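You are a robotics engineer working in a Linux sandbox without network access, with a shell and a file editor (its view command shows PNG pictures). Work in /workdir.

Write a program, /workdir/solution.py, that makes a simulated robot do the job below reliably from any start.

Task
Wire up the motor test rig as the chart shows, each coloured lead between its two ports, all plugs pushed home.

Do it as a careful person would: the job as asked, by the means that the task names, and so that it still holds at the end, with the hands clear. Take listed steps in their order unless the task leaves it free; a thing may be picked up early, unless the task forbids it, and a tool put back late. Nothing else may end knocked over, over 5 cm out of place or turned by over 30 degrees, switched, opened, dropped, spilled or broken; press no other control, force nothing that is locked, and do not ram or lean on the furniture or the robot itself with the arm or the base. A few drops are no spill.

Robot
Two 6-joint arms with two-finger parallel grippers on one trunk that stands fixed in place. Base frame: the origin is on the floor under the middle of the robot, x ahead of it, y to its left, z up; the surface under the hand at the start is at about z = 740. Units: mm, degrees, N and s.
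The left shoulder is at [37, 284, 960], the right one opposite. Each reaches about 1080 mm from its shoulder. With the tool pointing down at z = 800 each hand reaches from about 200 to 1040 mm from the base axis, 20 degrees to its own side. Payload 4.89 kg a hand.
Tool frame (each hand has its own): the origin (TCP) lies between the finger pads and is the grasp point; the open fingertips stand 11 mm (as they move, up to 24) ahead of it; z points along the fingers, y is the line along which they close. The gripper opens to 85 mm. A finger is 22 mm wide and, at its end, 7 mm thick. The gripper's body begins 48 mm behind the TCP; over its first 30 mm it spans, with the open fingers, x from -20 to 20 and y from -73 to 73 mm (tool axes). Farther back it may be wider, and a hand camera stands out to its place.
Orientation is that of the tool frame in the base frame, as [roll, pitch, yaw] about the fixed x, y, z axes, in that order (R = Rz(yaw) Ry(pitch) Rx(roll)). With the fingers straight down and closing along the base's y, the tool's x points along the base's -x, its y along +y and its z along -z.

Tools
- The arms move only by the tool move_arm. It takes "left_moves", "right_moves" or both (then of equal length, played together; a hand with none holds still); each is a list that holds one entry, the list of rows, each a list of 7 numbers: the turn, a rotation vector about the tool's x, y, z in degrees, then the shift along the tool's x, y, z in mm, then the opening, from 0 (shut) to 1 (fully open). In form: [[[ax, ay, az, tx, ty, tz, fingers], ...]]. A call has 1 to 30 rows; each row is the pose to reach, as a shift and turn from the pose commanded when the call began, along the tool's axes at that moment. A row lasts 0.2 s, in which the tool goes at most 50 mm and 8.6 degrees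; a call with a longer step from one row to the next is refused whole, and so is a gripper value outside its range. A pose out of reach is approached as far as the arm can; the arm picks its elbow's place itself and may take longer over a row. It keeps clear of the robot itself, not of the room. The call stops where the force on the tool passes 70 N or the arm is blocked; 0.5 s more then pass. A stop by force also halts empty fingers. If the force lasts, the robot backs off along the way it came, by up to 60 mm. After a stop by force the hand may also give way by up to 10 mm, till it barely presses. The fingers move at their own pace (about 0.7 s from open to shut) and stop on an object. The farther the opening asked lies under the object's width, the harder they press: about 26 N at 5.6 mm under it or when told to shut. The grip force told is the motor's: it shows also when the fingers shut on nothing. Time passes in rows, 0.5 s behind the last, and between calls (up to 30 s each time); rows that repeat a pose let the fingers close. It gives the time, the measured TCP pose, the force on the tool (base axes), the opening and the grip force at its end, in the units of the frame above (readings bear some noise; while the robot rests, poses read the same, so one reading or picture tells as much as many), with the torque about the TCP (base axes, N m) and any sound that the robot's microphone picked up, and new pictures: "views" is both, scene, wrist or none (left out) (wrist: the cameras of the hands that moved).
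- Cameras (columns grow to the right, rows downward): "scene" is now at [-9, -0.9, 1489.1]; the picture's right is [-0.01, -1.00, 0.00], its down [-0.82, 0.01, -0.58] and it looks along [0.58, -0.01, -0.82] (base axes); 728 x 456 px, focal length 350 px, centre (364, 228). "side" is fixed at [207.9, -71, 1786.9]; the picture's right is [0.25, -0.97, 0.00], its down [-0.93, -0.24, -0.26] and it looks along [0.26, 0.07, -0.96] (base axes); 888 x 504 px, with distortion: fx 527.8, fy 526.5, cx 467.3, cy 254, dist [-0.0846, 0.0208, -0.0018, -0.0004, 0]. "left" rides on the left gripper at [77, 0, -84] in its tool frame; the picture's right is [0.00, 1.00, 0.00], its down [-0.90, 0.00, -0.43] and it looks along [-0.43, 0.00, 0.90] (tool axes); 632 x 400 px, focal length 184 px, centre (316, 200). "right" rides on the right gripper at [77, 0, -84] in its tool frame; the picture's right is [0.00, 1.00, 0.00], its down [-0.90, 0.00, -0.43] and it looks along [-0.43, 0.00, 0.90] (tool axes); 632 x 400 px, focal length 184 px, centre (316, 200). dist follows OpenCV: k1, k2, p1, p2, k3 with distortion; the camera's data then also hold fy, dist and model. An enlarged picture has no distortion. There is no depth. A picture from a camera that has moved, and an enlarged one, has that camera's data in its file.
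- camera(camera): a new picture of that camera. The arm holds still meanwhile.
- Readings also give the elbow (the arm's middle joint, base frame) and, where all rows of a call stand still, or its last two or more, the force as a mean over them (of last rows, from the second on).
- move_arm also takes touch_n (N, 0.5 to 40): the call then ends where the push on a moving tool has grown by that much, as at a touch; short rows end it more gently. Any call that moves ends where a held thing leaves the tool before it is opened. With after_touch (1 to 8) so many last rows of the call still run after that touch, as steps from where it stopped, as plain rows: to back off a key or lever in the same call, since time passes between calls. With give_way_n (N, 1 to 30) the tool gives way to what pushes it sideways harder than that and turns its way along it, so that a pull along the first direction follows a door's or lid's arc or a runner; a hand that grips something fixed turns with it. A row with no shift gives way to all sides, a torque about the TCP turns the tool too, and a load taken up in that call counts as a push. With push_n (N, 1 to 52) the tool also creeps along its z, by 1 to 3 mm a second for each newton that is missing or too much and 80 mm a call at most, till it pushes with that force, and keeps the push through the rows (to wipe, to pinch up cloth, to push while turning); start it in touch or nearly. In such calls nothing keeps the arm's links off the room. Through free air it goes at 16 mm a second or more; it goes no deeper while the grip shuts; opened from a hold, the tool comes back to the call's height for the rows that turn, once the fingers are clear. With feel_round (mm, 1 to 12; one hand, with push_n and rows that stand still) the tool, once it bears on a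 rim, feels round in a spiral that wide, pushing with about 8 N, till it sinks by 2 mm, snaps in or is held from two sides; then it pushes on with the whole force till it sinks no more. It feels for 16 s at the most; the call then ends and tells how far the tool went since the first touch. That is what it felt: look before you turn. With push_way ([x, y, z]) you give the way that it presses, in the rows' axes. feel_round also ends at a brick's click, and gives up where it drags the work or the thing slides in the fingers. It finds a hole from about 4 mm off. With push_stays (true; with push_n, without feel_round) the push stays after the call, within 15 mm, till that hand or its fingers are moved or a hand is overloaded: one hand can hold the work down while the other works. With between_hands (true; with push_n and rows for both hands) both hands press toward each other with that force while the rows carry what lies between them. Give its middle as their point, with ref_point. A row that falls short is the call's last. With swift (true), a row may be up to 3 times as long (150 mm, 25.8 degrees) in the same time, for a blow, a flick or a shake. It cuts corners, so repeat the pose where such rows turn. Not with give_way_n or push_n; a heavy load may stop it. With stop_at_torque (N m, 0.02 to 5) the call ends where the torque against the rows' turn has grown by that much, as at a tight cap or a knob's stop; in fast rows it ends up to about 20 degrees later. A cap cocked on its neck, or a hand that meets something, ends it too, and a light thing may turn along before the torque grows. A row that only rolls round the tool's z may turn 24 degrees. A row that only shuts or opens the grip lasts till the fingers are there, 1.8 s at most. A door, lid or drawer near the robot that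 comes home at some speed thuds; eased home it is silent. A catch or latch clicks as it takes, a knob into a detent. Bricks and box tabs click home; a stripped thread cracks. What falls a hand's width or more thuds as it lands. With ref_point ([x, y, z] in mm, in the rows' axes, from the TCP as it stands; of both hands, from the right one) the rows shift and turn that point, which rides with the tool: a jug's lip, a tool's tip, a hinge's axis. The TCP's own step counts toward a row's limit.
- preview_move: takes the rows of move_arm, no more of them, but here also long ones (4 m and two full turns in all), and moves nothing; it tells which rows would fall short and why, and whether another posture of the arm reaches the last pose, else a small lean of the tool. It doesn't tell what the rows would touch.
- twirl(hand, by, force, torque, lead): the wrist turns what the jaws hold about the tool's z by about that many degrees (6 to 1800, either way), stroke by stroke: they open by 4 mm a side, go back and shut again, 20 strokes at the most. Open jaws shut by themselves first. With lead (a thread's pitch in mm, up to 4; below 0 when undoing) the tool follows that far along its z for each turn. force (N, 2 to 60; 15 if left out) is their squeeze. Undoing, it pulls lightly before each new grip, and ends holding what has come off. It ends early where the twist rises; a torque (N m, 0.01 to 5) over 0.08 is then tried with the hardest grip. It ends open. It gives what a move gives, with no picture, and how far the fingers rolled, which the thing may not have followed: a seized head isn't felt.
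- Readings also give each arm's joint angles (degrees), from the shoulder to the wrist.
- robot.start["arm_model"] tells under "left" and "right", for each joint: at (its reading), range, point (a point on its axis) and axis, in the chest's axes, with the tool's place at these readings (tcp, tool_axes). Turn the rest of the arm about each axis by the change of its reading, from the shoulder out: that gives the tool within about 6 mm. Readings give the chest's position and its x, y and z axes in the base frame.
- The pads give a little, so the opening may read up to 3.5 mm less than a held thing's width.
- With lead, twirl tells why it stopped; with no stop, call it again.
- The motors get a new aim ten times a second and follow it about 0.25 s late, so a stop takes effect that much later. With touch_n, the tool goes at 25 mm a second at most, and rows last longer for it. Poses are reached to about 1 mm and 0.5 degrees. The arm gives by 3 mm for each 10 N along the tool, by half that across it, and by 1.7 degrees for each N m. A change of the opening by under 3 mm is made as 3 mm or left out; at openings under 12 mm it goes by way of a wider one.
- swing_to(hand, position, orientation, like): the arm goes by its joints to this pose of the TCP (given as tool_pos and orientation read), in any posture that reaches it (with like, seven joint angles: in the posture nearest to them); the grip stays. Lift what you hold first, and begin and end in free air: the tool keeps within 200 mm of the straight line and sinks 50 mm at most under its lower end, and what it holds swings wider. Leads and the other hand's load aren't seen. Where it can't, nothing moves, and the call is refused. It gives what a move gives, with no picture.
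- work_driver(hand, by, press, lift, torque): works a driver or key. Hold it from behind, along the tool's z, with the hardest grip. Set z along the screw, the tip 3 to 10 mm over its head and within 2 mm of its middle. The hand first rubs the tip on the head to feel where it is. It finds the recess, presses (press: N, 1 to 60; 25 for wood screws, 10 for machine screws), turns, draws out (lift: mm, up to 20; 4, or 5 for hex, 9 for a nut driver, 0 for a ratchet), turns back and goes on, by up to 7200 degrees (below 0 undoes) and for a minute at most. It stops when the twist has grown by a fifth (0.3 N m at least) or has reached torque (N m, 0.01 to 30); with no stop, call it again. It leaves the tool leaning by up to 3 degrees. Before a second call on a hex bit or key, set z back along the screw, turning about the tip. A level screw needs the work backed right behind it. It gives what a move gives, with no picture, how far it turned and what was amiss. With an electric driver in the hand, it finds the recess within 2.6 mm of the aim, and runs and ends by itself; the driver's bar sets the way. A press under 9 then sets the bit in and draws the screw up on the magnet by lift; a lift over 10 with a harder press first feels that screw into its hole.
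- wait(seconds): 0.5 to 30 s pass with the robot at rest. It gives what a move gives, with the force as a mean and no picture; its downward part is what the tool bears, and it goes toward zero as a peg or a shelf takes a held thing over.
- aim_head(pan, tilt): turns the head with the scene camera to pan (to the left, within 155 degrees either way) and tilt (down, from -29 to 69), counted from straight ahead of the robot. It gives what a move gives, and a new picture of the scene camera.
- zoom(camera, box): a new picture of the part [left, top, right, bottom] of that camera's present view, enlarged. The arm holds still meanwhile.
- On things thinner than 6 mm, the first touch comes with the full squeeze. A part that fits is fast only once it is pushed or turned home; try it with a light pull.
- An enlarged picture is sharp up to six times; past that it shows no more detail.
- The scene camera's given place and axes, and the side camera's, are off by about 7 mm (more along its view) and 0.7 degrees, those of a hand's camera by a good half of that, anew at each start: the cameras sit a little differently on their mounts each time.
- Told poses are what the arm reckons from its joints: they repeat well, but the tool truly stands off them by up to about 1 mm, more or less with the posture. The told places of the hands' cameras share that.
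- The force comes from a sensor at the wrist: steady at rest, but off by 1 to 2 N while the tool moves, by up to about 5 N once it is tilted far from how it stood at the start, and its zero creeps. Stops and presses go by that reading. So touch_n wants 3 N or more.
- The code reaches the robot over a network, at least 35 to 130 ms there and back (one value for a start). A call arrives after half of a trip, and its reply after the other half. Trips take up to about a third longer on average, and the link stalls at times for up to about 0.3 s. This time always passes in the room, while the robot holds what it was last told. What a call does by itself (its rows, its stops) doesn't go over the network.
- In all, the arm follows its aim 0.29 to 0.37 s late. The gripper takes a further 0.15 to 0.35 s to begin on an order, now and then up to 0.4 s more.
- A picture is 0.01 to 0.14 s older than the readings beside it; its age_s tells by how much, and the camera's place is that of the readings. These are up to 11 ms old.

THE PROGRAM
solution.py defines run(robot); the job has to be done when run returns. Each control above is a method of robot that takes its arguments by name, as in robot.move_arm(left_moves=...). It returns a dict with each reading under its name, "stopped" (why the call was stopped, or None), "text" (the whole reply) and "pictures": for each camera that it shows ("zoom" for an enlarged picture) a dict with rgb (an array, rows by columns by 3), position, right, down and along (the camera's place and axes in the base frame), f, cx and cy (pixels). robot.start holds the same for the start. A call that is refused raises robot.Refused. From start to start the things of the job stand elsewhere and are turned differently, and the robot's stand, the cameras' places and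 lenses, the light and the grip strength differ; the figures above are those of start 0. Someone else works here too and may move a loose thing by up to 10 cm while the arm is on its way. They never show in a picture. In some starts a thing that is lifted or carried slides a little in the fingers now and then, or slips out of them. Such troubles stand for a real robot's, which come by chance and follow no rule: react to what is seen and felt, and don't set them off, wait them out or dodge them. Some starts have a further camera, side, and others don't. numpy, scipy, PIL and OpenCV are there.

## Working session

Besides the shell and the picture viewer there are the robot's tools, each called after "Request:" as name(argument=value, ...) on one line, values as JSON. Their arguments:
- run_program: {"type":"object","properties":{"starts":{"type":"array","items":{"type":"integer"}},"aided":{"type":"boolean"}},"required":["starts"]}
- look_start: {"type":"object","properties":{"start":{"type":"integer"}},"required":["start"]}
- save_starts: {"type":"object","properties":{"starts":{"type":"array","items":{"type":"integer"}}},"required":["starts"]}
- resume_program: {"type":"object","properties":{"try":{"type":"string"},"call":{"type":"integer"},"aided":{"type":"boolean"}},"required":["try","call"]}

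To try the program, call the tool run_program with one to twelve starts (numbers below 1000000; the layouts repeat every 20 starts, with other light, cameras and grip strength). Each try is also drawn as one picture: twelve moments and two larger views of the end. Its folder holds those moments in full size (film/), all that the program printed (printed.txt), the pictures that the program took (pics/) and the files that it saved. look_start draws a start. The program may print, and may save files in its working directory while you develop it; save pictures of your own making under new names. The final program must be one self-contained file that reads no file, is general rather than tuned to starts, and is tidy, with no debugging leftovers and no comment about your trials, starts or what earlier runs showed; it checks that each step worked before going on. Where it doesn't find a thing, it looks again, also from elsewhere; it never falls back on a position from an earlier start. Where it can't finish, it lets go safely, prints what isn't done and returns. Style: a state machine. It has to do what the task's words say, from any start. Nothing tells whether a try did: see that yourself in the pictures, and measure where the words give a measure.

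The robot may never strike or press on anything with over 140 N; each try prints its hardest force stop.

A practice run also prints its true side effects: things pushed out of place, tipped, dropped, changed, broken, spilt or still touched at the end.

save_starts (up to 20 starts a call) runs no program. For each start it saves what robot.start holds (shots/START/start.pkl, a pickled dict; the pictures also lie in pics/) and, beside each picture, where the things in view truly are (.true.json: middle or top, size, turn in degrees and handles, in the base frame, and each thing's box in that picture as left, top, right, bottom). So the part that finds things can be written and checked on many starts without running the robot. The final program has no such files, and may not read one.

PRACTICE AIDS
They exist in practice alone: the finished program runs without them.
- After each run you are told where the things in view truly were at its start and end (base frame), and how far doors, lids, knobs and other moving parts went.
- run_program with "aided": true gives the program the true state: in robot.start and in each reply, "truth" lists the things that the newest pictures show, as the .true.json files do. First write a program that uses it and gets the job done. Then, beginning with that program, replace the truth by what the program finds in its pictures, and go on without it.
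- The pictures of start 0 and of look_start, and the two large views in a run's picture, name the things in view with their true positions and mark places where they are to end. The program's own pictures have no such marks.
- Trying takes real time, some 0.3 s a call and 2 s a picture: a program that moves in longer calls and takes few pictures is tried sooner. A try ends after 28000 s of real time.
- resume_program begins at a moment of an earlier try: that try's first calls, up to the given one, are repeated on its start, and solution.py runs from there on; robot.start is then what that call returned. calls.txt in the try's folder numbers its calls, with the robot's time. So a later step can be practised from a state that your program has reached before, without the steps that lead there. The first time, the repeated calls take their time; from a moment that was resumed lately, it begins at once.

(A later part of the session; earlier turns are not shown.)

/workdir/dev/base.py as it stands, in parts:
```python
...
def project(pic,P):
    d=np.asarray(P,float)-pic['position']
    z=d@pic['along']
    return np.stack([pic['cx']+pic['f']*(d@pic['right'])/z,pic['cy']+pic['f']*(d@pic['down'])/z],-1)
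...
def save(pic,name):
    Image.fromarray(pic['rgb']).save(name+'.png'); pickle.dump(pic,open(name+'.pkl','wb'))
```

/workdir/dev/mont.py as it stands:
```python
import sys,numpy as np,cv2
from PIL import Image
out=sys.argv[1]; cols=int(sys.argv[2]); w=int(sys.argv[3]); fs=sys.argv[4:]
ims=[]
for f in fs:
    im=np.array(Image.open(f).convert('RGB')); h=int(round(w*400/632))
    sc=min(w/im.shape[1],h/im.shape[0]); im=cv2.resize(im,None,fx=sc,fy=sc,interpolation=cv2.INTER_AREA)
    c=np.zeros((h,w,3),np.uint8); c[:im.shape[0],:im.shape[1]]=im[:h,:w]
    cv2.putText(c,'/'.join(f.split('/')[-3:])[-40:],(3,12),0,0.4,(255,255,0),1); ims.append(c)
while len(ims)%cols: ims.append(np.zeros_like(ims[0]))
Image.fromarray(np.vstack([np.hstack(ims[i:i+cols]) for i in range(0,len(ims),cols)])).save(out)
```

Request:
run_program(starts=[0,1,2,3,5,6,7,9,12,13,14,15], aided=true)

```text
start 0: the program ran to its end; ended at 49 s after 39 calls; force stops 0; side effects: none; picture: runs/009_start0/film.png
truly, at the start (base frame, mm): yellow test lead middle [358.0, -163.0, 743.0]; yellow plug middle [447.0, -112.0, 747.0], turned -74.0 degrees; yellow plug middle [461.0, -160.0, 747.0], turned -74.0 degrees; red test lead middle [338.0, 154.0, 743.0]; red plug middle [425.0, 207.0, 747.0], turned -73.0 degrees; red plug middle [440.0, 159.0, 747.0], turned -73.0 degrees; green test lead middle [504.0, -318.0, 743.0]; green plug middle [593.0, -267.0, 747.0], turned -74.0 degrees; green plug middle [606.0, -315.0, 747.0], turned -74.0 degrees; blue test lead middle [409.0, 90.0, 743.0]; blue plug middle [507.0, 119.0, 747.0], turned -88.0 degrees; blue plug middle [509.0, 69.0, 747.0], turned -88.0 degrees; white test lead middle [378.0, -66.0, 743.0]; white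 plug middle [468.0, -19.0, 747.0], turned -77.0 degrees; white plug middle [480.0, -67.0, 747.0], turned -77.0 degrees; motor test rig middle [619.0, 2.0, 830.0], turned -92.0 degrees
truly, at the end (base frame, mm): yellow test lead middle [358.0, -163.0, 743.0]; yellow plug middle [447.0, -112.0, 747.0], turned -74.0 degrees; yellow plug middle [461.0, -160.0, 747.0], turned -74.0 degrees; red test lead middle [338.0, 154.0, 743.0]; red plug middle [425.0, 207.0, 747.0], turned -73.0 degrees; red plug middle [440.0, 159.0, 747.0], turned -73.0 degrees; green test lead middle [504.0, -318.0, 743.0]; green plug middle [593.0, -267.0, 747.0], turned -74.0 degrees; green plug middle [606.0, -315.0, 747.0], turned -74.0 degrees; blue test lead middle [409.0, 90.0, 743.0]; blue plug middle [507.0, 119.0, 747.0], turned -88.0 degrees; blue plug middle [509.0, 69.0, 747.0], turned -88.0 degrees; white test lead middle [378.0, -66.0, 743.0]; white plug middle [468.0, -19.0, 747.0], turned -77.0 degrees; white plug middle [480.0, -67.0, 747.0], turned -77.0 degrees
park 1.7 [380.0, 349.5, 1179.6] [-179.8, 0.3, 180.0] F [0.2, -0.5, -0.4] w 85.1 []
[-11.9, -26.0, 0.0, 104.3, 78.5, 89.8, -11.9]
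park 3.5 [380.2, -349.8, 1179.6] [179.8, 0.3, -180.0] F [0.7, -0.2, -0.5] w 85.1 []
[-12.0, -26.0, 0.0, 104.3, 78.6, 89.8, -11.9]
cal 7.8 [516.3, 65.8, 922.9] [179.9, 9.9, 177.8] F [-0.3, 0.4, 0.1] w 85.1 []
cal 9.8 [506.5, 24.3, 897.6] [179.7, 30.0, -147.2] F [-0.6, 0.3, 0.1] w 85.1 []
cal 12.6 [509.1, 106.8, 897.4] [179.8, 30.2, 142.7] F [-0.5, -0.8, -0.8] w 85.1 []
cal 27.5 [512.0, -54.4, 922.8] [180.0, 9.9, 178.1] F [0.1, -0.6, -0.4] w 85.1 []
cal 29.6 [501.9, -94.3, 898.4] [-179.8, 30.0, -147.1] F [-0.3, 0.2, -0.6] w 85.1 []
cal 32.3 [504.9, -13.3, 897.8] [179.9, 30.2, 143.0] F [-0.9, -1.4, -2.2] w 85.1 []

start 1: the program ran to its end; ended at 5 s after 4 calls; force stops 0; side effects: none; picture: runs/009_start1/film.png
truly, at the start (base frame, mm): yellow test lead middle [445.0, -106.0, 743.0]; yellow plug middle [540.0, -69.0, 747.0], turned -82.0 degrees; yellow plug middle [547.0, -118.0, 747.0], turned -83.0 degrees; red test lead middle [469.0, 298.0, 743.0]; red plug middle [569.0, 320.0, 747.0], turned -92.0 degrees; red plug middle [567.0, 270.0, 747.0], turned -92.0 degrees; green test lead middle [429.0, -232.0, 743.0]; green plug middle [507.0, -165.0, 747.0], turned -64.0 degrees; green plug middle [529.0, -210.0, 747.0], turned -64.0 degrees; blue test lead middle [470.0, 168.0, 743.0]; blue plug middle [569.0, 190.0, 747.0], turned -92.0 degrees; blue plug middle [568.0, 140.0, 747.0], turned -92.0 degrees; white test lead middle [449.0, 52.0, 743.0]; white plug middle [550.0, 66.0, 747.0], turned -97.0 degrees; white plug middle [544.0, 16.0, 747.0], turned -97.0 degrees; wiring chart middle [877.0, 166.0, 890.0], turned -79.0 degrees
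truly, at the end (base frame, mm): yellow test lead middle [445.0, -106.0, 743.0]; yellow plug middle [540.0, -69.0, 747.0], turned -82.0 degrees; yellow plug middle [547.0, -118.0, 747.0], turned -83.0 degrees; red test lead middle [469.0, 298.0, 743.0]; red plug middle [569.0, 320.0, 747.0], turned -92.0 degrees; red plug middle [567.0, 270.0, 747.0], turned -92.0 degrees; green test lead middle [429.0, -232.0, 743.0]; green plug middle [507.0, -165.0, 747.0], turned -64.0 degrees; green plug middle [529.0, -210.0, 747.0], turned -64.0 degrees; blue test lead middle [470.0, 168.0, 743.0]; blue plug middle [569.0, 190.0, 747.0], turned -92.0 degrees; blue plug middle [568.0, 140.0, 747.0], turned -92.0 degrees; white test lead middle [449.0, 52.0, 743.0]; white plug middle [550.0, 66.0, 747.0], turned -97.0 degrees; white plug middle [544.0, 16.0, 747.0], turned -97.0 degrees
park 2.1 [379.5, 349.9, 1180.3] [-180.0, 0.3, 179.9] F [-0.1, -0.2, 0.0] w 85.2 []
[-11.8, -26.1, 0.0, 104.3, 78.5, 89.9, -11.9]
park 3.8 [379.4, -349.6, 1179.7] [179.8, 0.2, -180.0] F [0.2, 0.2, -0.1] w 85.2 []
[-11.9, -26.0, 0.0, 104.3, 78.4, 89.8, -11.9]
no rig

start 2: the program ran to its end; ended at 47 s after 39 calls; force stops 0; side effects: none; picture: runs/009_start2/film.png
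truly, at the start (base frame, mm): yellow test lead middle [405.0, -89.0, 743.0]; yellow plug middle [503.0, -59.0, 747.0], turned -87.0 degrees; yellow plug middle [506.0, -109.0, 747.0], turned -87.0 degrees; red test lead middle [443.0, 267.0, 743.0]; red plug middle [546.0, 270.0, 747.0], turned -103.0 degrees; red plug middle [535.0, 221.0, 747.0], turned -103.0 degrees; green test lead middle [460.0, -188.0, 743.0]; green plug middle [552.0, -144.0, 747.0], turned -79.0 degrees; green plug middle [562.0, -193.0, 747.0], turned -79.0 degrees; blue test lead middle [391.0, 164.0, 743.0]; blue plug middle [493.0, 168.0, 747.0], turned -102.0 degrees; blue plug middle [483.0, 119.0, 747.0], turned -102.0 degrees; white test lead middle [429.0, -15.0, 743.0]; white plug middle [520.0, 33.0, 747.0], turned -77.0 degrees; white plug middle [531.0, -16.0, 747.0], turned -77.0 degrees; motor test rig middle [681.0, 44.0, 830.0], turned -81.0 degrees
truly, at the end (base frame, mm): yellow test lead middle [405.0, -89.0, 743.0]; yellow plug middle [503.0, -59.0, 747.0], turned -87.0 degrees; yellow plug middle [506.0, -109.0, 747.0], turned -87.0 degrees; red test lead middle [443.0, 267.0, 743.0]; red plug middle [546.0, 270.0, 747.0], turned -103.0 degrees; red plug middle [535.0, 221.0, 747.0], turned -103.0 degrees; green test lead middle [460.0, -188.0, 743.0]; green plug middle [552.0, -144.0, 747.0], turned -79.0 degrees; green plug middle [562.0, -193.0, 747.0], turned -79.0 degrees; blue test lead middle [391.0, 164.0, 743.0]; blue plug middle [493.0, 168.0, 747.0], turned -102.0 degrees; blue plug middle [483.0, 119.0, 747.0], turned -102.0 degrees; white test lead middle [429.0, -15.0, 743.0]; white plug middle [520.0, 33.0, 747.0], turned -77.0 degrees; white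 plug middle [531.0, -16.0, 747.0], turned -77.0 degrees
park 1.9 [379.7, 349.6, 1180.1] [-179.9, 0.3, 179.9] F [0.3, -0.6, 0.3] w 85.2 []
[-11.9, -26.0, 0.0, 104.3, 78.6, 89.9, -12.0]
park 3.8 [379.7, -350.2, 1180.0] [179.8, 0.2, -180.0] F [0.3, 0.0, 0.6] w 85.2 []
[-12.0, -26.0, 0.0, 104.3, 78.4, 89.8, -12.0]
cal 8.0 [567.7, 86.0, 922.4] [179.6, 9.6, -171.0] F [-1.3, 0.2, 0.5] w 85.2 []
cal 10.1 [565.8, 45.2, 898.0] [-179.8, 30.0, -135.9] F [-1.8, -1.0, 0.8] w 85.2 []
cal 12.8 [553.2, 125.6, 898.2] [-180.0, 30.1, 153.9] F [-0.6, -1.3, -0.7] w 85.2 []
cal 26.5 [587.2, -31.2, 922.5] [-179.8, 9.9, -170.9] F [0.5, -0.2, 0.6] w 85.2 []
cal 28.5 [584.6, -73.7, 898.2] [-179.9, 30.0, -135.8] F [0.0, 0.1, 1.1] w 85.2 []
cal 31.1 [571.8, 7.9, 898.3] [179.9, 30.1, 153.9] F [-0.4, 0.4, 0.3] w 85.2 []

start 3: the program ran to its end; ended at 48 s after 39 calls; force stops 0; side effects: none; picture: runs/009_start3/film.png
truly, at the start (base frame, mm): yellow test lead middle [501.0, -223.0, 743.0]; yellow plug middle [583.0, -163.0, 747.0], turned -68.0 degrees; yellow plug middle [602.0, -209.0, 747.0], turned -68.0 degrees; red test lead middle [369.0, 107.0, 742.0]; red plug middle [472.0, 109.0, 747.0], turned -103.0 degrees; red plug middle [460.0, 60.0, 747.0], turned -103.0 degrees; green test lead middle [532.0, -317.0, 743.0]; green plug middle [633.0, -303.0, 747.0], turned -96.0 degrees; green plug middle [627.0, -353.0, 747.0], turned -96.0 degrees; blue test lead middle [494.0, 30.0, 743.0]; blue plug middle [586.0, 78.0, 747.0], turned -83.0 degrees; blue plug middle [593.0, 29.0, 747.0], turned -83.0 degrees; white test lead middle [478.0, -85.0, 743.0]; white plug middle [574.0, -48.0, 747.0], turned -83.0 degrees; white plug middle [580.0, -98.0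, 747.0], turned -83.0 degrees; motor test rig middle [731.0, -56.0, 830.0], turned -81.0 degrees
truly, at the end (base frame, mm): yellow test lead middle [501.0, -223.0, 743.0]; yellow plug middle [583.0, -163.0, 747.0], turned -68.0 degrees; yellow plug middle [602.0, -209.0, 747.0], turned -68.0 degrees; red test lead middle [369.0, 107.0, 742.0]; red plug middle [472.0, 109.0, 747.0], turned -103.0 degrees; red plug middle [460.0, 60.0, 747.0], turned -103.0 degrees; green test lead middle [532.0, -317.0, 743.0]; green plug middle [633.0, -303.0, 747.0], turned -96.0 degrees; green plug middle [627.0, -353.0, 747.0], turned -96.0 degrees; blue test lead middle [494.0, 30.0, 743.0]; blue plug middle [586.0, 78.0, 747.0], turned -83.0 degrees; blue plug middle [593.0, 29.0, 747.0], turned -83.0 degrees; white test lead middle [478.0, -85.0, 743.0]; white plug middle [574.0, -48.0, 747.0], turned -83.0 degrees; white plug middle [580.0, -98.0, 747.0], turned -83.0 degrees
park 1.9 [379.5, 349.7, 1179.9] [-179.9, 0.2, -179.9] F [-0.1, 0.0, -1.2] w 85.1 []
[-11.8, -26.0, 0.0, 104.3, 78.5, 89.9, -11.8]
park 3.3 [380.1, -349.1, 1179.5] [179.8, 0.2, 180.0] F [0.1, 0.2, 0.2] w 85.1 []
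[-11.8, -25.9, 0.0, 104.3, 78.5, 89.8, -11.8]
cal 7.9 [617.8, -13.4, 922.4] [179.9, 10.0, -171.1] F [-0.4, 0.8, -0.4] w 85.1 []
cal 10.0 [615.9, -55.3, 898.2] [179.9, 30.1, -136.1] F [-0.4, 0.9, 0.4] w 85.1 []
cal 12.7 [603.4, 25.8, 898.2] [179.8, 30.1, 153.9] F [-1.1, 0.8, -0.5] w 85.1 []
cal 27.0 [636.2, -130.9, 922.6] [-179.9, 9.7, -171.2] F [0.7, 0.1, -0.2] w 85.1 []
cal 29.1 [635.0, -173.7, 897.8] [-179.7, 30.0, -135.9] F [1.4, 0.7, -0.2] w 85.1 []
cal 31.9 [621.5, -91.9, 897.7] [180.0, 29.9, 153.9] F [1.2, -0.1, -0.5] w 85.1 []

start 5: the program ran to its end; ended at 5 s after 4 calls; force stops 0; side effects: none; picture: runs/009_start5/film.png
truly, at the start (base frame, mm): yellow test lead middle [518.0, -171.0, 743.0]; yellow plug middle [602.0, -112.0, 747.0], turned -69.0 degrees; yellow plug middle [620.0, -158.0, 747.0], turned -69.0 degrees; red test lead middle [446.0, 159.0, 743.0]; red plug middle [542.0, 194.0, 747.0], turned -84.0 degrees; red plug middle [548.0, 145.0, 747.0], turned -84.0 degrees; green test lead middle [575.0, -314.0, 743.0]; green plug middle [658.0, -254.0, 747.0], turned -69.0 degrees; green plug middle [676.0, -301.0, 747.0], turned -69.0 degrees; blue test lead middle [541.0, 107.0, 743.0]; blue plug middle [646.0, 104.0, 747.0], turned -114.0 degrees; blue plug middle [625.0, 59.0, 747.0], turned -114.0 degrees; white test lead middle [547.0, -40.0, 743.0]; white plug middle [642.0, -1.0, 747.0], turned -82.0 degrees; white plug middle [649.0, -50.0, 747.0], turned -82.0 degrees
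truly, at the end (base frame, mm): yellow test lead middle [518.0, -171.0, 743.0]; yellow plug middle [602.0, -112.0, 747.0], turned -69.0 degrees; yellow plug middle [620.0, -158.0, 747.0], turned -69.0 degrees; red test lead middle [446.0, 159.0, 743.0]; red plug middle [542.0, 194.0, 747.0], turned -84.0 degrees; red plug middle [548.0, 145.0, 747.0], turned -84.0 degrees; green test lead middle [575.0, -314.0, 743.0]; green plug middle [658.0, -254.0, 747.0], turned -69.0 degrees; green plug middle [676.0, -301.0, 747.0], turned -69.0 degrees; blue test lead middle [541.0, 107.0, 743.0]; blue plug middle [646.0, 104.0, 747.0], turned -114.0 degrees; blue plug middle [625.0, 59.0, 747.0], turned -114.0 degrees; white test lead middle [547.0, -40.0, 743.0]; white plug middle [642.0, -1.0, 747.0], turned -82.0 degrees; white plug middle [649.0, -50.0, 747.0], turned -82.0 degrees
park 1.9 [380.0, 349.4, 1179.5] [-179.8, 0.2, 180.0] F [0.0, 0.3, 0.3] w 85.1 []
[-11.9, -25.9, 0.0, 104.3, 78.5, 89.7, -11.9]
park 3.4 [380.1, -349.8, 1179.5] [179.9, 0.2, 180.0] F [-0.5, -0.1, 0.1] w 85.1 []
[-11.9, -26.0, 0.0, 104.3, 78.5, 89.9, -11.9]
no rig

start 6: the program ran to its end; ended at 49 s after 39 calls; force stops 0; side effects: none; picture: runs/009_start6/film.png
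truly, at the start (base frame, mm): yellow test lead middle [385.0, -170.0, 743.0]; yellow plug middle [483.0, -138.0, 747.0], turned -86.0 degrees; yellow plug middle [486.0, -188.0, 747.0], turned -86.0 degrees; red test lead middle [382.0, 52.0, 745.0]; red plug middle [444.0, 133.0, 747.0], turned -50.0 degrees; red plug middle [472.0, 100.0, 747.0], turned -49.0 degrees; green test lead middle [417.0, -358.0, 743.0]; green plug middle [483.0, -279.0, 747.0], turned -54.0 degrees; green plug middle [512.0, -320.0, 747.0], turned -54.0 degrees; blue test lead middle [344.0, 27.0, 744.0]; blue plug middle [444.0, 52.0, 747.0], turned -88.0 degrees; blue plug middle [441.0, -13.0, 747.0], turned -101.0 degrees; white test lead middle [394.0, -61.0, 743.0]; white plug middle [494.0, -39.0, 747.0], turned -92.0 degrees; white plug middle [492.0, -89.0, 747.0], turned -92.0 degrees; motor test rig middle [634.0, -40.0, 830.0], turned -84.0 degrees
truly, at the end (base frame, mm): yellow test lead middle [385.0, -170.0, 743.0]; yellow plug middle [483.0, -138.0, 747.0], turned -86.0 degrees; yellow plug middle [486.0, -188.0, 747.0], turned -86.0 degrees; red test lead middle [382.0, 52.0, 745.0]; red plug middle [444.0, 133.0, 747.0], turned -50.0 degrees; red plug middle [472.0, 100.0, 747.0], turned -49.0 degrees; green test lead middle [417.0, -358.0, 743.0]; green plug middle [483.0, -279.0, 747.0], turned -54.0 degrees; green plug middle [512.0, -320.0, 747.0], turned -54.0 degrees; blue test lead middle [344.0, 27.0, 744.0]; blue plug middle [444.0, 52.0, 747.0], turned -88.0 degrees; blue plug middle [441.0, -13.0, 747.0], turned -101.0 degrees; white test lead middle [394.0, -61.0, 743.0]; white plug middle [494.0, -39.0, 747.0], turned -92.0 degrees; white plug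 middle [492.0, -89.0, 747.0], turned -92.0 degrees
park 2.1 [379.4, 350.2, 1179.5] [-179.6, 0.0, 179.9] F [0.1, -0.4, 0.5] w 85.1 []
[-12.2, -26.0, 0.0, 104.2, 78.2, 89.6, -12.2]
park 3.6 [379.7, -349.6, 1179.5] [179.9, 0.3, 179.9] F [0.8, -0.3, -0.3] w 85.1 []
[-11.9, -26.0, 0.0, 104.4, 78.6, 89.8, -11.8]
cal 8.2 [523.1, 8.7, 922.2] [-180.0, 10.0, -174.0] F [0.1, -0.5, 0.5] w 85.1 []
cal 10.2 [519.2, -33.1, 897.3] [180.0, 30.2, -138.9] F [-0.5, 0.6, 1.9] w 85.1 []
cal 12.9 [510.6, 48.2, 897.6] [-179.9, 30.3, 151.1] F [0.2, -2.3, 0.7] w 85.1 []
cal 27.9 [535.8, -110.4, 922.7] [-179.8, 9.7, -174.3] F [1.1, -0.4, -0.8] w 85.1 []
cal 30.0 [531.3, -152.1, 897.8] [-180.0, 30.0, -138.9] F [2.1, 0.4, -2.1] w 85.1 []
cal 32.7 [522.8, -70.9, 897.6] [-179.9, 30.0, 151.0] F [0.4, -0.4, -2.3] w 85.1 []

start 7: the program ran to its end; ended at 52 s after 39 calls; force stops 0; side effects: none; picture: runs/009_start7/film.png
truly, at the start (base frame, mm): yellow test lead middle [520.0, -80.0, 743.0]; yellow plug middle [614.0, -40.0, 747.0], turned -81.0 degrees; yellow plug middle [622.0, -89.0, 747.0], turned -81.0 degrees; red test lead middle [546.0, 338.0, 743.0]; red plug middle [649.0, 332.0, 747.0], turned -107.0 degrees; red plug middle [634.0, 284.0, 747.0], turned -107.0 degrees; green test lead middle [571.0, -192.0, 743.0]; green plug middle [673.0, -188.0, 747.0], turned -102.0 degrees; green plug middle [663.0, -237.0, 747.0], turned -102.0 degrees; blue test lead middle [544.0, 189.0, 743.0]; blue plug middle [646.0, 199.0, 747.0], turned -99.0 degrees; blue plug middle [638.0, 150.0, 747.0], turned -99.0 degrees; white test lead middle [544.0, 29.0, 743.0]; white plug middle [637.0, 71.0, 747.0], turned -80.0 degrees; white plug middle [646.0, 22.0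, 747.0], turned -80.0 degrees; motor test rig middle [781.0, 44.0, 830.0], turned -81.0 degrees
truly, at the end (base frame, mm): yellow test lead middle [520.0, -80.0, 743.0]; yellow plug middle [614.0, -40.0, 747.0], turned -81.0 degrees; yellow plug middle [622.0, -89.0, 747.0], turned -81.0 degrees; red test lead middle [546.0, 338.0, 743.0]; red plug middle [649.0, 332.0, 747.0], turned -107.0 degrees; red plug middle [634.0, 284.0, 747.0], turned -107.0 degrees; green test lead middle [571.0, -192.0, 743.0]; green plug middle [673.0, -188.0, 747.0], turned -102.0 degrees; green plug middle [663.0, -237.0, 747.0], turned -102.0 degrees; blue test lead middle [544.0, 189.0, 743.0]; blue plug middle [646.0, 199.0, 747.0], turned -99.0 degrees; blue plug middle [638.0, 150.0, 747.0], turned -99.0 degrees; white test lead middle [544.0, 29.0, 743.0]; white plug middle [637.0, 71.0, 747.0], turned -80.0 degrees; white plug middle [646.0, 22.0, 747.0], turned -80.0 degrees
park 1.8 [380.0, 349.2, 1180.1] [-179.8, 0.2, 180.0] F [0.3, -0.2, 0.0] w 85.3 []
[-11.8, -25.9, 0.0, 104.2, 78.5, 89.8, -11.7]
park 4.1 [379.8, -349.4, 1179.6] [179.9, 0.3, -180.0] F [0.1, 0.1, 0.6] w 85.3 []
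[-11.9, -26.0, 0.0, 104.3, 78.6, 89.8, -11.9]
cal 8.7 [668.3, 86.9, 922.8] [179.9, 9.8, -171.0] F [0.3, 0.4, -0.7] w 85.3 []
cal 10.8 [666.5, 45.8, 897.8] [-179.9, 29.9, -135.9] F [0.1, 0.5, -1.7] w 85.3 []
cal 13.8 [653.7, 126.4, 898.2] [179.8, 30.2, 154.0] F [-0.5, 1.3, 0.0] w 85.3 []
cal 29.6 [686.6, -31.2, 922.8] [-179.8, 9.8, -170.9] F [0.1, -0.6, 0.4] w 85.3 []
cal 31.8 [684.6, -73.5, 897.9] [-179.9, 30.3, -136.2] F [0.8, -1.3, 1.8] w 85.3 []
cal 34.6 [671.9, 7.4, 897.8] [180.0, 29.9, 154.2] F [0.7, -0.7, 0.6] w 85.3 []

start 9: the program ran to its end; ended at 5 s after 4 calls; force stops 0; side effects: none; picture: runs/009_start9/film.png
truly, at the start (base frame, mm): yellow test lead middle [437.0, -68.0, 743.0]; yellow plug middle [534.0, -37.0, 747.0], turned -86.0 degrees; yellow plug middle [538.0, -87.0, 747.0], turned -86.0 degrees; red test lead middle [396.0, 227.0, 743.0]; red plug middle [496.0, 251.0, 747.0], turned -90.0 degrees; red plug middle [495.0, 201.0, 747.0], turned -90.0 degrees; green test lead middle [573.0, -198.0, 743.0]; green plug middle [675.0, -211.0, 747.0], turned -112.0 degrees; green plug middle [656.0, -257.0, 747.0], turned -112.0 degrees; blue test lead middle [453.0, 144.0, 743.0]; blue plug middle [555.0, 148.0, 747.0], turned -102.0 degrees; blue plug middle [545.0, 99.0, 747.0], turned -102.0 degrees; white test lead middle [434.0, 31.0, 743.0]; white plug middle [535.0, 46.0, 747.0], turned -96.0 degrees; white plug middle [529.0, -4.0, 747.0], turned -96.0 degrees
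truly, at the end (base frame, mm): yellow test lead middle [437.0, -68.0, 743.0]; yellow plug middle [534.0, -37.0, 747.0], turned -86.0 degrees; yellow plug middle [538.0, -87.0, 747.0], turned -86.0 degrees; red test lead middle [396.0, 227.0, 743.0]; red plug middle [496.0, 251.0, 747.0], turned -90.0 degrees; red plug middle [495.0, 201.0, 747.0], turned -90.0 degrees; green test lead middle [573.0, -198.0, 743.0]; green plug middle [675.0, -211.0, 747.0], turned -112.0 degrees; green plug middle [656.0, -257.0, 747.0], turned -112.0 degrees; blue test lead middle [453.0, 144.0, 743.0]; blue plug middle [555.0, 148.0, 747.0], turned -102.0 degrees; blue plug middle [545.0, 99.0, 747.0], turned -102.0 degrees; white test lead middle [434.0, 31.0, 743.0]; white plug middle [535.0, 46.0, 747.0], turned -96.0 degrees; white plug middle [529.0, -4.0, 747.0], turned -96.0 degrees
park 1.6 [380.2, 349.8, 1179.6] [-179.8, 0.2, 180.0] F [0.3, 0.0, -0.1] w 85.1 []
[-11.9, -25.9, 0.0, 104.3, 78.5, 89.7, -11.9]
park 3.3 [379.5, -349.4, 1180.4] [179.7, 0.3, -180.0] F [0.3, 0.3, 0.3] w 85.1 []
[-12.0, -26.1, 0.0, 104.3, 78.4, 89.6, -12.0]
no rig

start 12: the program ran to its end; ended at 49 s after 39 calls; force stops 0; side effects: none; picture: runs/009_start12/film.png
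truly, at the start (base frame, mm): yellow test lead middle [546.0, -110.0, 743.0]; yellow plug middle [643.0, -70.0, 747.0], turned -77.0 degrees; yellow plug middle [645.0, -116.0, 747.0], turned -79.0 degrees; red test lead middle [548.0, 243.0, 743.0]; red plug middle [618.0, 318.0, 747.0], turned -57.0 degrees; red plug middle [645.0, 276.0, 747.0], turned -57.0 degrees; green test lead middle [526.0, -203.0, 743.0]; green plug middle [620.0, -175.0, 747.0], turned -87.0 degrees; green plug middle [629.0, -217.0, 747.0], turned -86.0 degrees; blue test lead middle [526.0, 152.0, 743.0]; blue plug middle [626.0, 136.0, 747.0], turned -113.0 degrees; blue plug middle [607.0, 90.0, 747.0], turned -113.0 degrees; white test lead middle [539.0, 18.0, 743.0]; white plug middle [638.0, 41.0, 747.0], turned -91.0 degrees; white plug middle [637.0, -9.0, 747.0], turned -91.0 degrees; motor test rig middle [795.0, 36.0, 830.0], turned -93.0 degrees
truly, at the end (base frame, mm): yellow test lead middle [546.0, -110.0, 743.0]; yellow plug middle [643.0, -70.0, 747.0], turned -77.0 degrees; yellow plug middle [645.0, -116.0, 747.0], turned -79.0 degrees; red test lead middle [548.0, 243.0, 743.0]; red plug middle [618.0, 318.0, 747.0], turned -57.0 degrees; red plug middle [645.0, 276.0, 747.0], turned -57.0 degrees; green test lead middle [526.0, -203.0, 743.0]; green plug middle [620.0, -175.0, 747.0], turned -87.0 degrees; green plug middle [629.0, -217.0, 747.0], turned -86.0 degrees; blue test lead middle [526.0, 152.0, 743.0]; blue plug middle [626.0, 136.0, 747.0], turned -113.0 degrees; blue plug middle [607.0, 90.0, 747.0], turned -113.0 degrees; white test lead middle [539.0, 18.0, 743.0]; white plug middle [638.0, 41.0, 747.0], turned -91.0 degrees; white plug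 middle [637.0, -9.0, 747.0], turned -91.0 degrees
park 2.1 [379.4, 349.9, 1179.7] [-179.9, 0.3, -180.0] F [0.1, 0.0, 1.0] w 85.1 []
[-12.0, -26.1, 0.0, 104.4, 78.5, 89.8, -12.0]
park 3.9 [379.8, -349.9, 1180.2] [179.9, 0.1, -180.0] F [0.1, 0.1, -0.1] w 85.1 []
[-11.9, -25.9, 0.0, 104.1, 78.3, 89.9, -11.9]
cal 8.0 [692.9, 101.3, 922.9] [179.7, 9.9, 176.8] F [0.2, -0.3, 0.9] w 85.1 []
cal 9.9 [682.8, 61.3, 898.0] [-179.9, 29.9, -148.0] F [0.5, 0.2, 0.5] w 85.1 []
cal 12.4 [686.7, 142.4, 898.3] [-179.8, 30.1, 142.0] F [0.4, -0.7, 0.4] w 85.1 []
cal 28.2 [687.5, -18.7, 922.3] [-179.8, 9.9, 177.0] F [0.3, -0.2, -0.2] w 85.1 []
cal 30.1 [676.0, -59.8, 897.8] [-179.9, 29.9, -148.0] F [0.7, 0.9, -0.3] w 85.1 []
cal 32.8 [680.2, 22.0, 898.2] [179.9, 29.9, 141.9] F [-0.2, -0.2, 0.6] w 85.1 []

start 13: the program ran to its end; ended at 46 s after 39 calls; force stops 0; side effects: none; picture: runs/009_start13/film.png
truly, at the start (base frame, mm): yellow test lead middle [368.0, -164.0, 743.0]; yellow plug middle [471.0, -156.0, 747.0], turned -99.0 degrees; yellow plug middle [463.0, -205.0, 747.0], turned -99.0 degrees; red test lead middle [348.0, 179.0, 743.0]; red plug middle [448.0, 200.0, 747.0], turned -92.0 degrees; red plug middle [447.0, 150.0, 747.0], turned -92.0 degrees; green test lead middle [471.0, -388.0, 743.0]; green plug middle [537.0, -310.0, 747.0], turned -54.0 degrees; green plug middle [566.0, -350.0, 747.0], turned -54.0 degrees; blue test lead middle [380.0, 6.0, 743.0]; blue plug middle [475.0, 44.0, 747.0], turned -83.0 degrees; blue plug middle [481.0, -6.0, 747.0], turned -83.0 degrees; white test lead middle [385.0, -97.0, 743.0]; white plug middle [479.0, -57.0, 747.0], turned -81.0 degrees; white plug middle [486.0, -106.0, 747.0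], turned -81.0 degrees; motor test rig middle [631.0, -56.0, 830.0], turned -81.0 degrees
truly, at the end (base frame, mm): yellow test lead middle [368.0, -164.0, 743.0]; yellow plug middle [471.0, -156.0, 747.0], turned -99.0 degrees; yellow plug middle [463.0, -205.0, 747.0], turned -99.0 degrees; red test lead middle [348.0, 179.0, 743.0]; red plug middle [448.0, 200.0, 747.0], turned -92.0 degrees; red plug middle [447.0, 150.0, 747.0], turned -92.0 degrees; green test lead middle [471.0, -388.0, 743.0]; green plug middle [537.0, -310.0, 747.0], turned -54.0 degrees; green plug middle [566.0, -350.0, 747.0], turned -54.0 degrees; blue test lead middle [380.0, 6.0, 743.0]; blue plug middle [475.0, 44.0, 747.0], turned -83.0 degrees; blue plug middle [481.0, -6.0, 747.0], turned -83.0 degrees; white test lead middle [385.0, -97.0, 743.0]; white plug middle [479.0, -57.0, 747.0], turned -81.0 degrees; white plug middle [486.0, -106.0, 747.0], turned -81.0 degrees
park 2.1 [379.9, 349.5, 1179.7] [-179.8, 0.2, -179.9] F [0.3, 0.1, 0.0] w 85.3 []
[-12.0, -26.0, 0.0, 104.3, 78.4, 89.7, -11.9]
park 3.4 [379.6, -350.7, 1179.8] [-179.9, 0.3, -180.0] F [0.0, -0.3, 0.0] w 85.3 []
[-11.9, -26.1, 0.0, 104.4, 78.6, 90.0, -12.0]
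cal 7.6 [517.4, -13.8, 923.1] [179.7, 9.9, -171.1] F [0.4, -0.3, 0.2] w 85.3 []
cal 9.6 [515.6, -55.6, 897.8] [-179.8, 29.9, -135.9] F [0.8, -0.5, -0.6] w 85.3 []
cal 12.2 [502.4, 25.5, 898.2] [179.9, 30.4, 153.7] F [0.6, -1.0, -0.2] w 85.3 []
cal 26.1 [537.2, -131.7, 922.1] [-179.7, 9.7, -170.9] F [0.4, -1.0, 0.3] w 85.3 []
cal 28.1 [535.1, -173.8, 898.2] [-179.7, 30.1, -135.8] F [1.1, 0.7, -0.1] w 85.3 []
cal 30.7 [521.8, -93.1, 898.2] [-180.0, 30.1, 153.9] F [0.4, -1.4, -0.6] w 85.3 []

start 14: the program ran to its end; ended at 4 s after 4 calls; force stops 0; side effects: none; picture: runs/009_start14/film.png
truly, at the start (base frame, mm): yellow test lead middle [532.0, -67.0, 743.0]; yellow plug middle [632.0, -75.0, 747.0], turned -109.0 degrees; yellow plug middle [625.0, -111.0, 747.0], turned -103.0 degrees; red test lead middle [481.0, 235.0, 743.0]; red plug middle [565.0, 295.0, 747.0], turned -69.0 degrees; red plug middle [583.0, 248.0, 747.0], turned -69.0 degrees; green test lead middle [468.0, -198.0, 743.0]; green plug middle [565.0, -163.0, 747.0], turned -84.0 degrees; green plug middle [569.0, -213.0, 747.0], turned -84.0 degrees; blue test lead middle [525.0, 79.0, 743.0]; blue plug middle [610.0, 137.0, 747.0], turned -70.0 degrees; blue plug middle [627.0, 90.0, 747.0], turned -70.0 degrees; white test lead middle [520.0, 4.0, 743.0]; white plug middle [619.0, 28.0, 747.0], turned -89.0 degrees; white plug middle [619.0, -7.0, 747.0], turned -82.0 degrees
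truly, at the end (base frame, mm): yellow test lead middle [532.0, -67.0, 743.0]; yellow plug middle [632.0, -75.0, 747.0], turned -109.0 degrees; yellow plug middle [625.0, -111.0, 747.0], turned -103.0 degrees; red test lead middle [481.0, 235.0, 743.0]; red plug middle [565.0, 295.0, 747.0], turned -69.0 degrees; red plug middle [583.0, 248.0, 747.0], turned -69.0 degrees; green test lead middle [468.0, -198.0, 743.0]; green plug middle [565.0, -163.0, 747.0], turned -84.0 degrees; green plug middle [569.0, -213.0, 747.0], turned -84.0 degrees; blue test lead middle [525.0, 79.0, 743.0]; blue plug middle [610.0, 137.0, 747.0], turned -70.0 degrees; blue plug middle [627.0, 90.0, 747.0], turned -70.0 degrees; white test lead middle [520.0, 4.0, 743.0]; white plug middle [619.0, 28.0, 747.0], turned -89.0 degrees; white plug middle [619.0, -7.0, 747.0], turned -82.0 degrees
park 1.6 [379.5, 350.4, 1180.5] [-179.9, 0.3, 180.0] F [0.0, -0.1, -0.3] w 85.3 []
[-12.0, -26.0, 0.0, 104.3, 78.5, 89.8, -12.0]
park 3.1 [379.6, -349.8, 1179.6] [179.9, 0.2, -179.9] F [-0.1, 0.8, -0.1] w 85.3 []
[-11.8, -26.0, 0.0, 104.3, 78.5, 89.9, -11.9]
no rig

start 15: the program ran to its end; ended at 50 s after 39 calls; force stops 0; side effects: none; picture: runs/009_start15/film.png
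truly, at the start (base frame, mm): yellow test lead middle [402.0, -84.0, 746.0]; yellow plug middle [490.0, -47.0, 748.0], turned 119.0 degrees; yellow plug middle [500.0, -97.0, 747.0], turned 78.0 degrees; red test lead middle [381.0, 279.0, 743.0]; red plug middle [483.0, 290.0, 747.0], turned -98.0 degrees; red plug middle [476.0, 240.0, 747.0], turned -98.0 degrees; green test lead middle [443.0, -183.0, 743.0]; green plug middle [544.0, -194.0, 747.0], turned -108.0 degrees; green plug middle [527.0, -240.0, 747.0], turned -111.0 degrees; blue test lead middle [412.0, 118.0, 744.0]; blue plug middle [512.0, 169.0, 747.0], turned -72.0 degrees; blue plug middle [504.0, 109.0, 747.0], turned -74.0 degrees; white test lead middle [445.0, 55.0, 744.0]; white plug middle [541.0, 39.0, 747.0], turned -116.0 degrees; white plug middle [533.0, 1.0, 747.0], turned -110.0 degrees; motor test rig middle [681.0, 44.0, 830.0], turned -81.0 degrees
truly, at the end (base frame, mm): yellow test lead middle [402.0, -84.0, 746.0]; yellow plug middle [490.0, -47.0, 748.0], turned 119.0 degrees; yellow plug middle [500.0, -97.0, 747.0], turned 78.0 degrees; red test lead middle [381.0, 279.0, 743.0]; red plug middle [483.0, 290.0, 747.0], turned -98.0 degrees; red plug middle [476.0, 240.0, 747.0], turned -98.0 degrees; green test lead middle [443.0, -183.0, 743.0]; green plug middle [544.0, -194.0, 747.0], turned -108.0 degrees; green plug middle [527.0, -240.0, 747.0], turned -111.0 degrees; blue test lead middle [412.0, 118.0, 744.0]; blue plug middle [512.0, 169.0, 747.0], turned -72.0 degrees; blue plug middle [504.0, 109.0, 747.0], turned -74.0 degrees; white test lead middle [445.0, 55.0, 744.0]; white plug middle [541.0, 39.0, 747.0], turned -116.0 degrees; white plug middle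 [533.0, 1.0, 747.0], turned -110.0 degrees
park 2.0 [380.3, 350.0, 1179.7] [-179.9, 0.3, -179.9] F [0.2, 0.0, -0.8] w 85.2 []
[-11.9, -25.9, 0.0, 104.3, 78.6, 89.8, -11.9]
park 4.0 [379.9, -350.3, 1179.9] [179.9, 0.2, 180.0] F [-0.1, -0.5, -0.3] w 85.2 []
[-12.0, -26.0, 0.0, 104.3, 78.5, 89.8, -11.9]
cal 8.2 [568.1, 86.5, 922.9] [179.8, 9.9, -170.9] F [0.2, -0.9, 0.1] w 85.2 []
cal 10.4 [565.7, 44.5, 897.8] [-179.7, 30.1, -135.7] F [-0.4, -0.9, 0.6] w 85.2 []
cal 13.1 [552.5, 125.5, 898.6] [-179.8, 30.3, 154.0] F [-0.1, -1.5, 0.4] w 85.2 []
cal 28.1 [586.8, -31.5, 922.2] [-179.7, 9.9, -171.0] F [-0.4, -0.7, -0.6] w 85.2 []
cal 30.3 [584.7, -73.6, 898.0] [-179.7, 29.9, -135.9] F [0.3, -0.9, -0.5] w 85.2 []
cal 33.0 [572.0, 7.0, 897.7] [-179.9, 30.0, 154.0] F [-1.2, 0.1, -2.6] w 85.2 []
```

```bash
cd /workdir
cat > dev/dump.py <<'EOF'
import sys,pickle
from PIL import Image
D=pickle.load(open(sys.argv[1]+'/data.pkl','rb'))
for k,p in D.items(): Image.fromarray(p['rgb']).save(f'{sys.argv[1]}/{k}.png')
EOF
for d in runs/009_*; do python3 dev/dump.py $d; done
cd runs/009_start6; python3 ../../dev/mont.py ../../out/m.png 3 530 scene.png table.png chart.png left0.png left1.png left2.png hover_red.png hover_white.png hover_blue.png
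```

```text
(no output)
```

View /workdir/out/m.png

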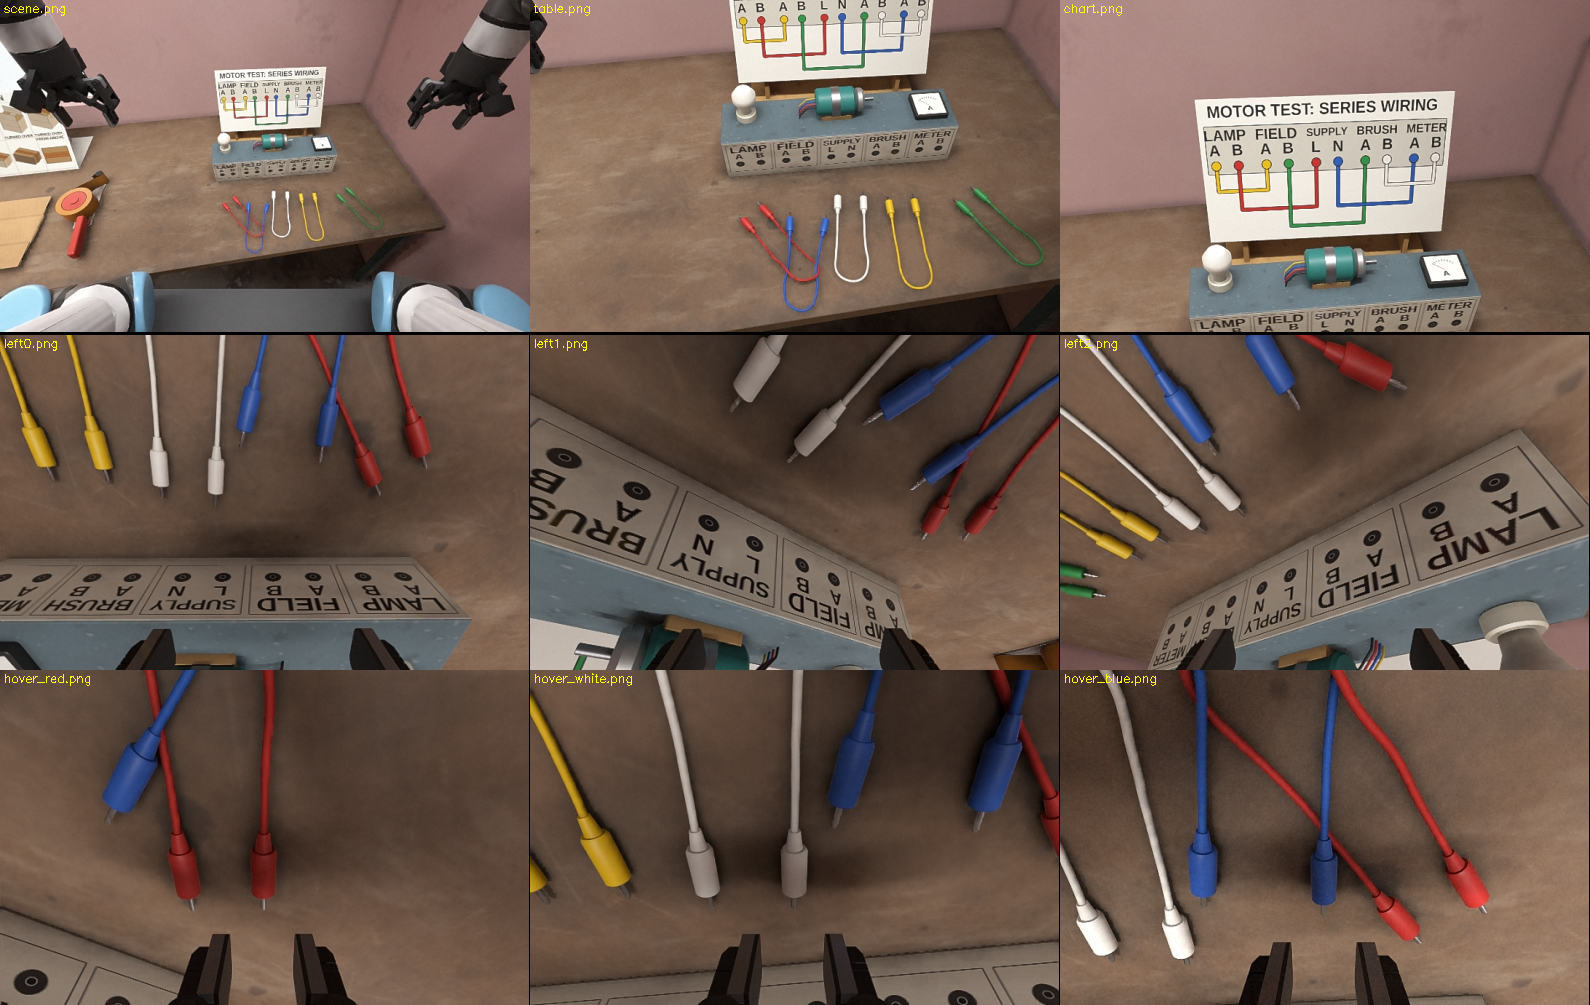

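```bash
cd /workdir; cat > dev/c1.py <<'EOF'
import sys,glob; sys.path.insert(0,'dev')
from base import *
import collections
S=collections.defaultdict(list)
for d in sorted(glob.glob('runs/009_*')):
    D=pickle.load(open(d+'/data.pkl','rb'))
    for k,p in D.items():
        if not k.startswith('hover'): continue
        im=cv2.GaussianBlur(p['rgb'].astype(np.float32),(0,0),1.5)+4
        L=np.log(im); a=L[...,0]-L[...,1]; b=L[...,2]-L[...,1]
        a0,b0=np.median(a),np.median(b); S['table'].append((a0,b0,np.median(im[...,1]),0))
        bg=cv2.resize(cv2.medianBlur(cv2.resize(p['rgb'],None,fx=.25,fy=.25,interpolation=cv2.INTER_AREA),31),im.shape[1::-1]).astype(np.float32)+4
        for o in p['truth']:
            if 'plug' in o['name']:
                u=project(p,o['centre']).astype(int)
                if 20<u[0]<610 and 20<u[1]<290:
                    w=(slice(u[1]-3,u[1]+4),slice(u[0]-3,u[0]+4))
                    S[o['name']].append((np.median(a[w])-a0,np.median(b[w])-b0,np.median(im[w][...,1]),np.median(im[w][...,2]/bg[w][...,2])))
for k,v in S.items(): print(k,len(v)); print(np.round(np.percentile(v,[0,10,50,90,100],axis=0).T,2))
EOF
python3 dev/c1.py; cd runs; python3 ../dev/mont.py ../out/m.png 4 400 009_start*/table.png
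```

```text
table 40
[[ 1.6000e-01  1.6000e-01  1.9000e-01  2.3000e-01  2.4000e-01]
 [-2.2000e-01 -2.1000e-01 -1.7000e-01 -9.0000e-02 -7.0000e-02]
 [ 6.2770e+01  7.1080e+01  8.5300e+01  1.0731e+02  1.3804e+02]
 [ 0.0000e+00  0.0000e+00  0.0000e+00  0.0000e+00  0.0000e+00]]
red plug 23
[[5.5000e-01 6.2000e-01 8.7000e-01 1.0300e+00 1.0900e+00]
 [5.0000e-02 8.0000e-02 1.1000e-01 1.3000e-01 1.4000e-01]
 [2.7380e+01 3.1520e+01 5.3270e+01 8.9140e+01 1.0791e+02]
 [5.0000e-01 5.6000e-01 7.1000e-01 8.9000e-01 1.0000e+00]]
yellow plug 31
[[-1.0000e-01 -1.0000e-02  3.0000e-02  1.0000e-01  1.5000e-01]
 [-1.6300e+00 -1.3800e+00 -1.1100e+00 -7.4000e-01 -5.8000e-01]
 [ 6.8450e+01  7.9130e+01  1.3079e+02  1.8780e+02  2.3815e+02]
 [ 2.3000e-01  4.0000e-01  5.4000e-01  9.5000e-01  1.2400e+00]]
white plug 27
[[-1.9000e-01 -1.8000e-01 -1.5000e-01 -1.1000e-01 -7.0000e-02]
 [ 7.0000e-02  1.1000e-01  1.4000e-01  1.6000e-01  1.7000e-01]
 [ 9.0850e+01  9.7060e+01  1.5207e+02  2.2798e+02  2.4232e+02]
 [ 1.7200e+00  1.7500e+00  2.0800e+00  2.8100e+00  3.0000e+00]]
green plug 17
[[ -0.99  -0.97  -0.91  -0.81  -0.74]
 [ -0.49  -0.45  -0.37  -0.33  -0.29]
 [ 46.81  53.68  78.98 110.76 129.96]
 [  0.73   0.77   0.84   1.09   1.12]]
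blue plug 28
[[ -0.7   -0.66  -0.59  -0.53  -0.49]
 [  0.65   0.69   0.76   0.79   0.81]
 [ 43.71  47.63  69.62 112.76 146.86]
 [  1.12   1.59   1.95   2.36   2.62]]
```

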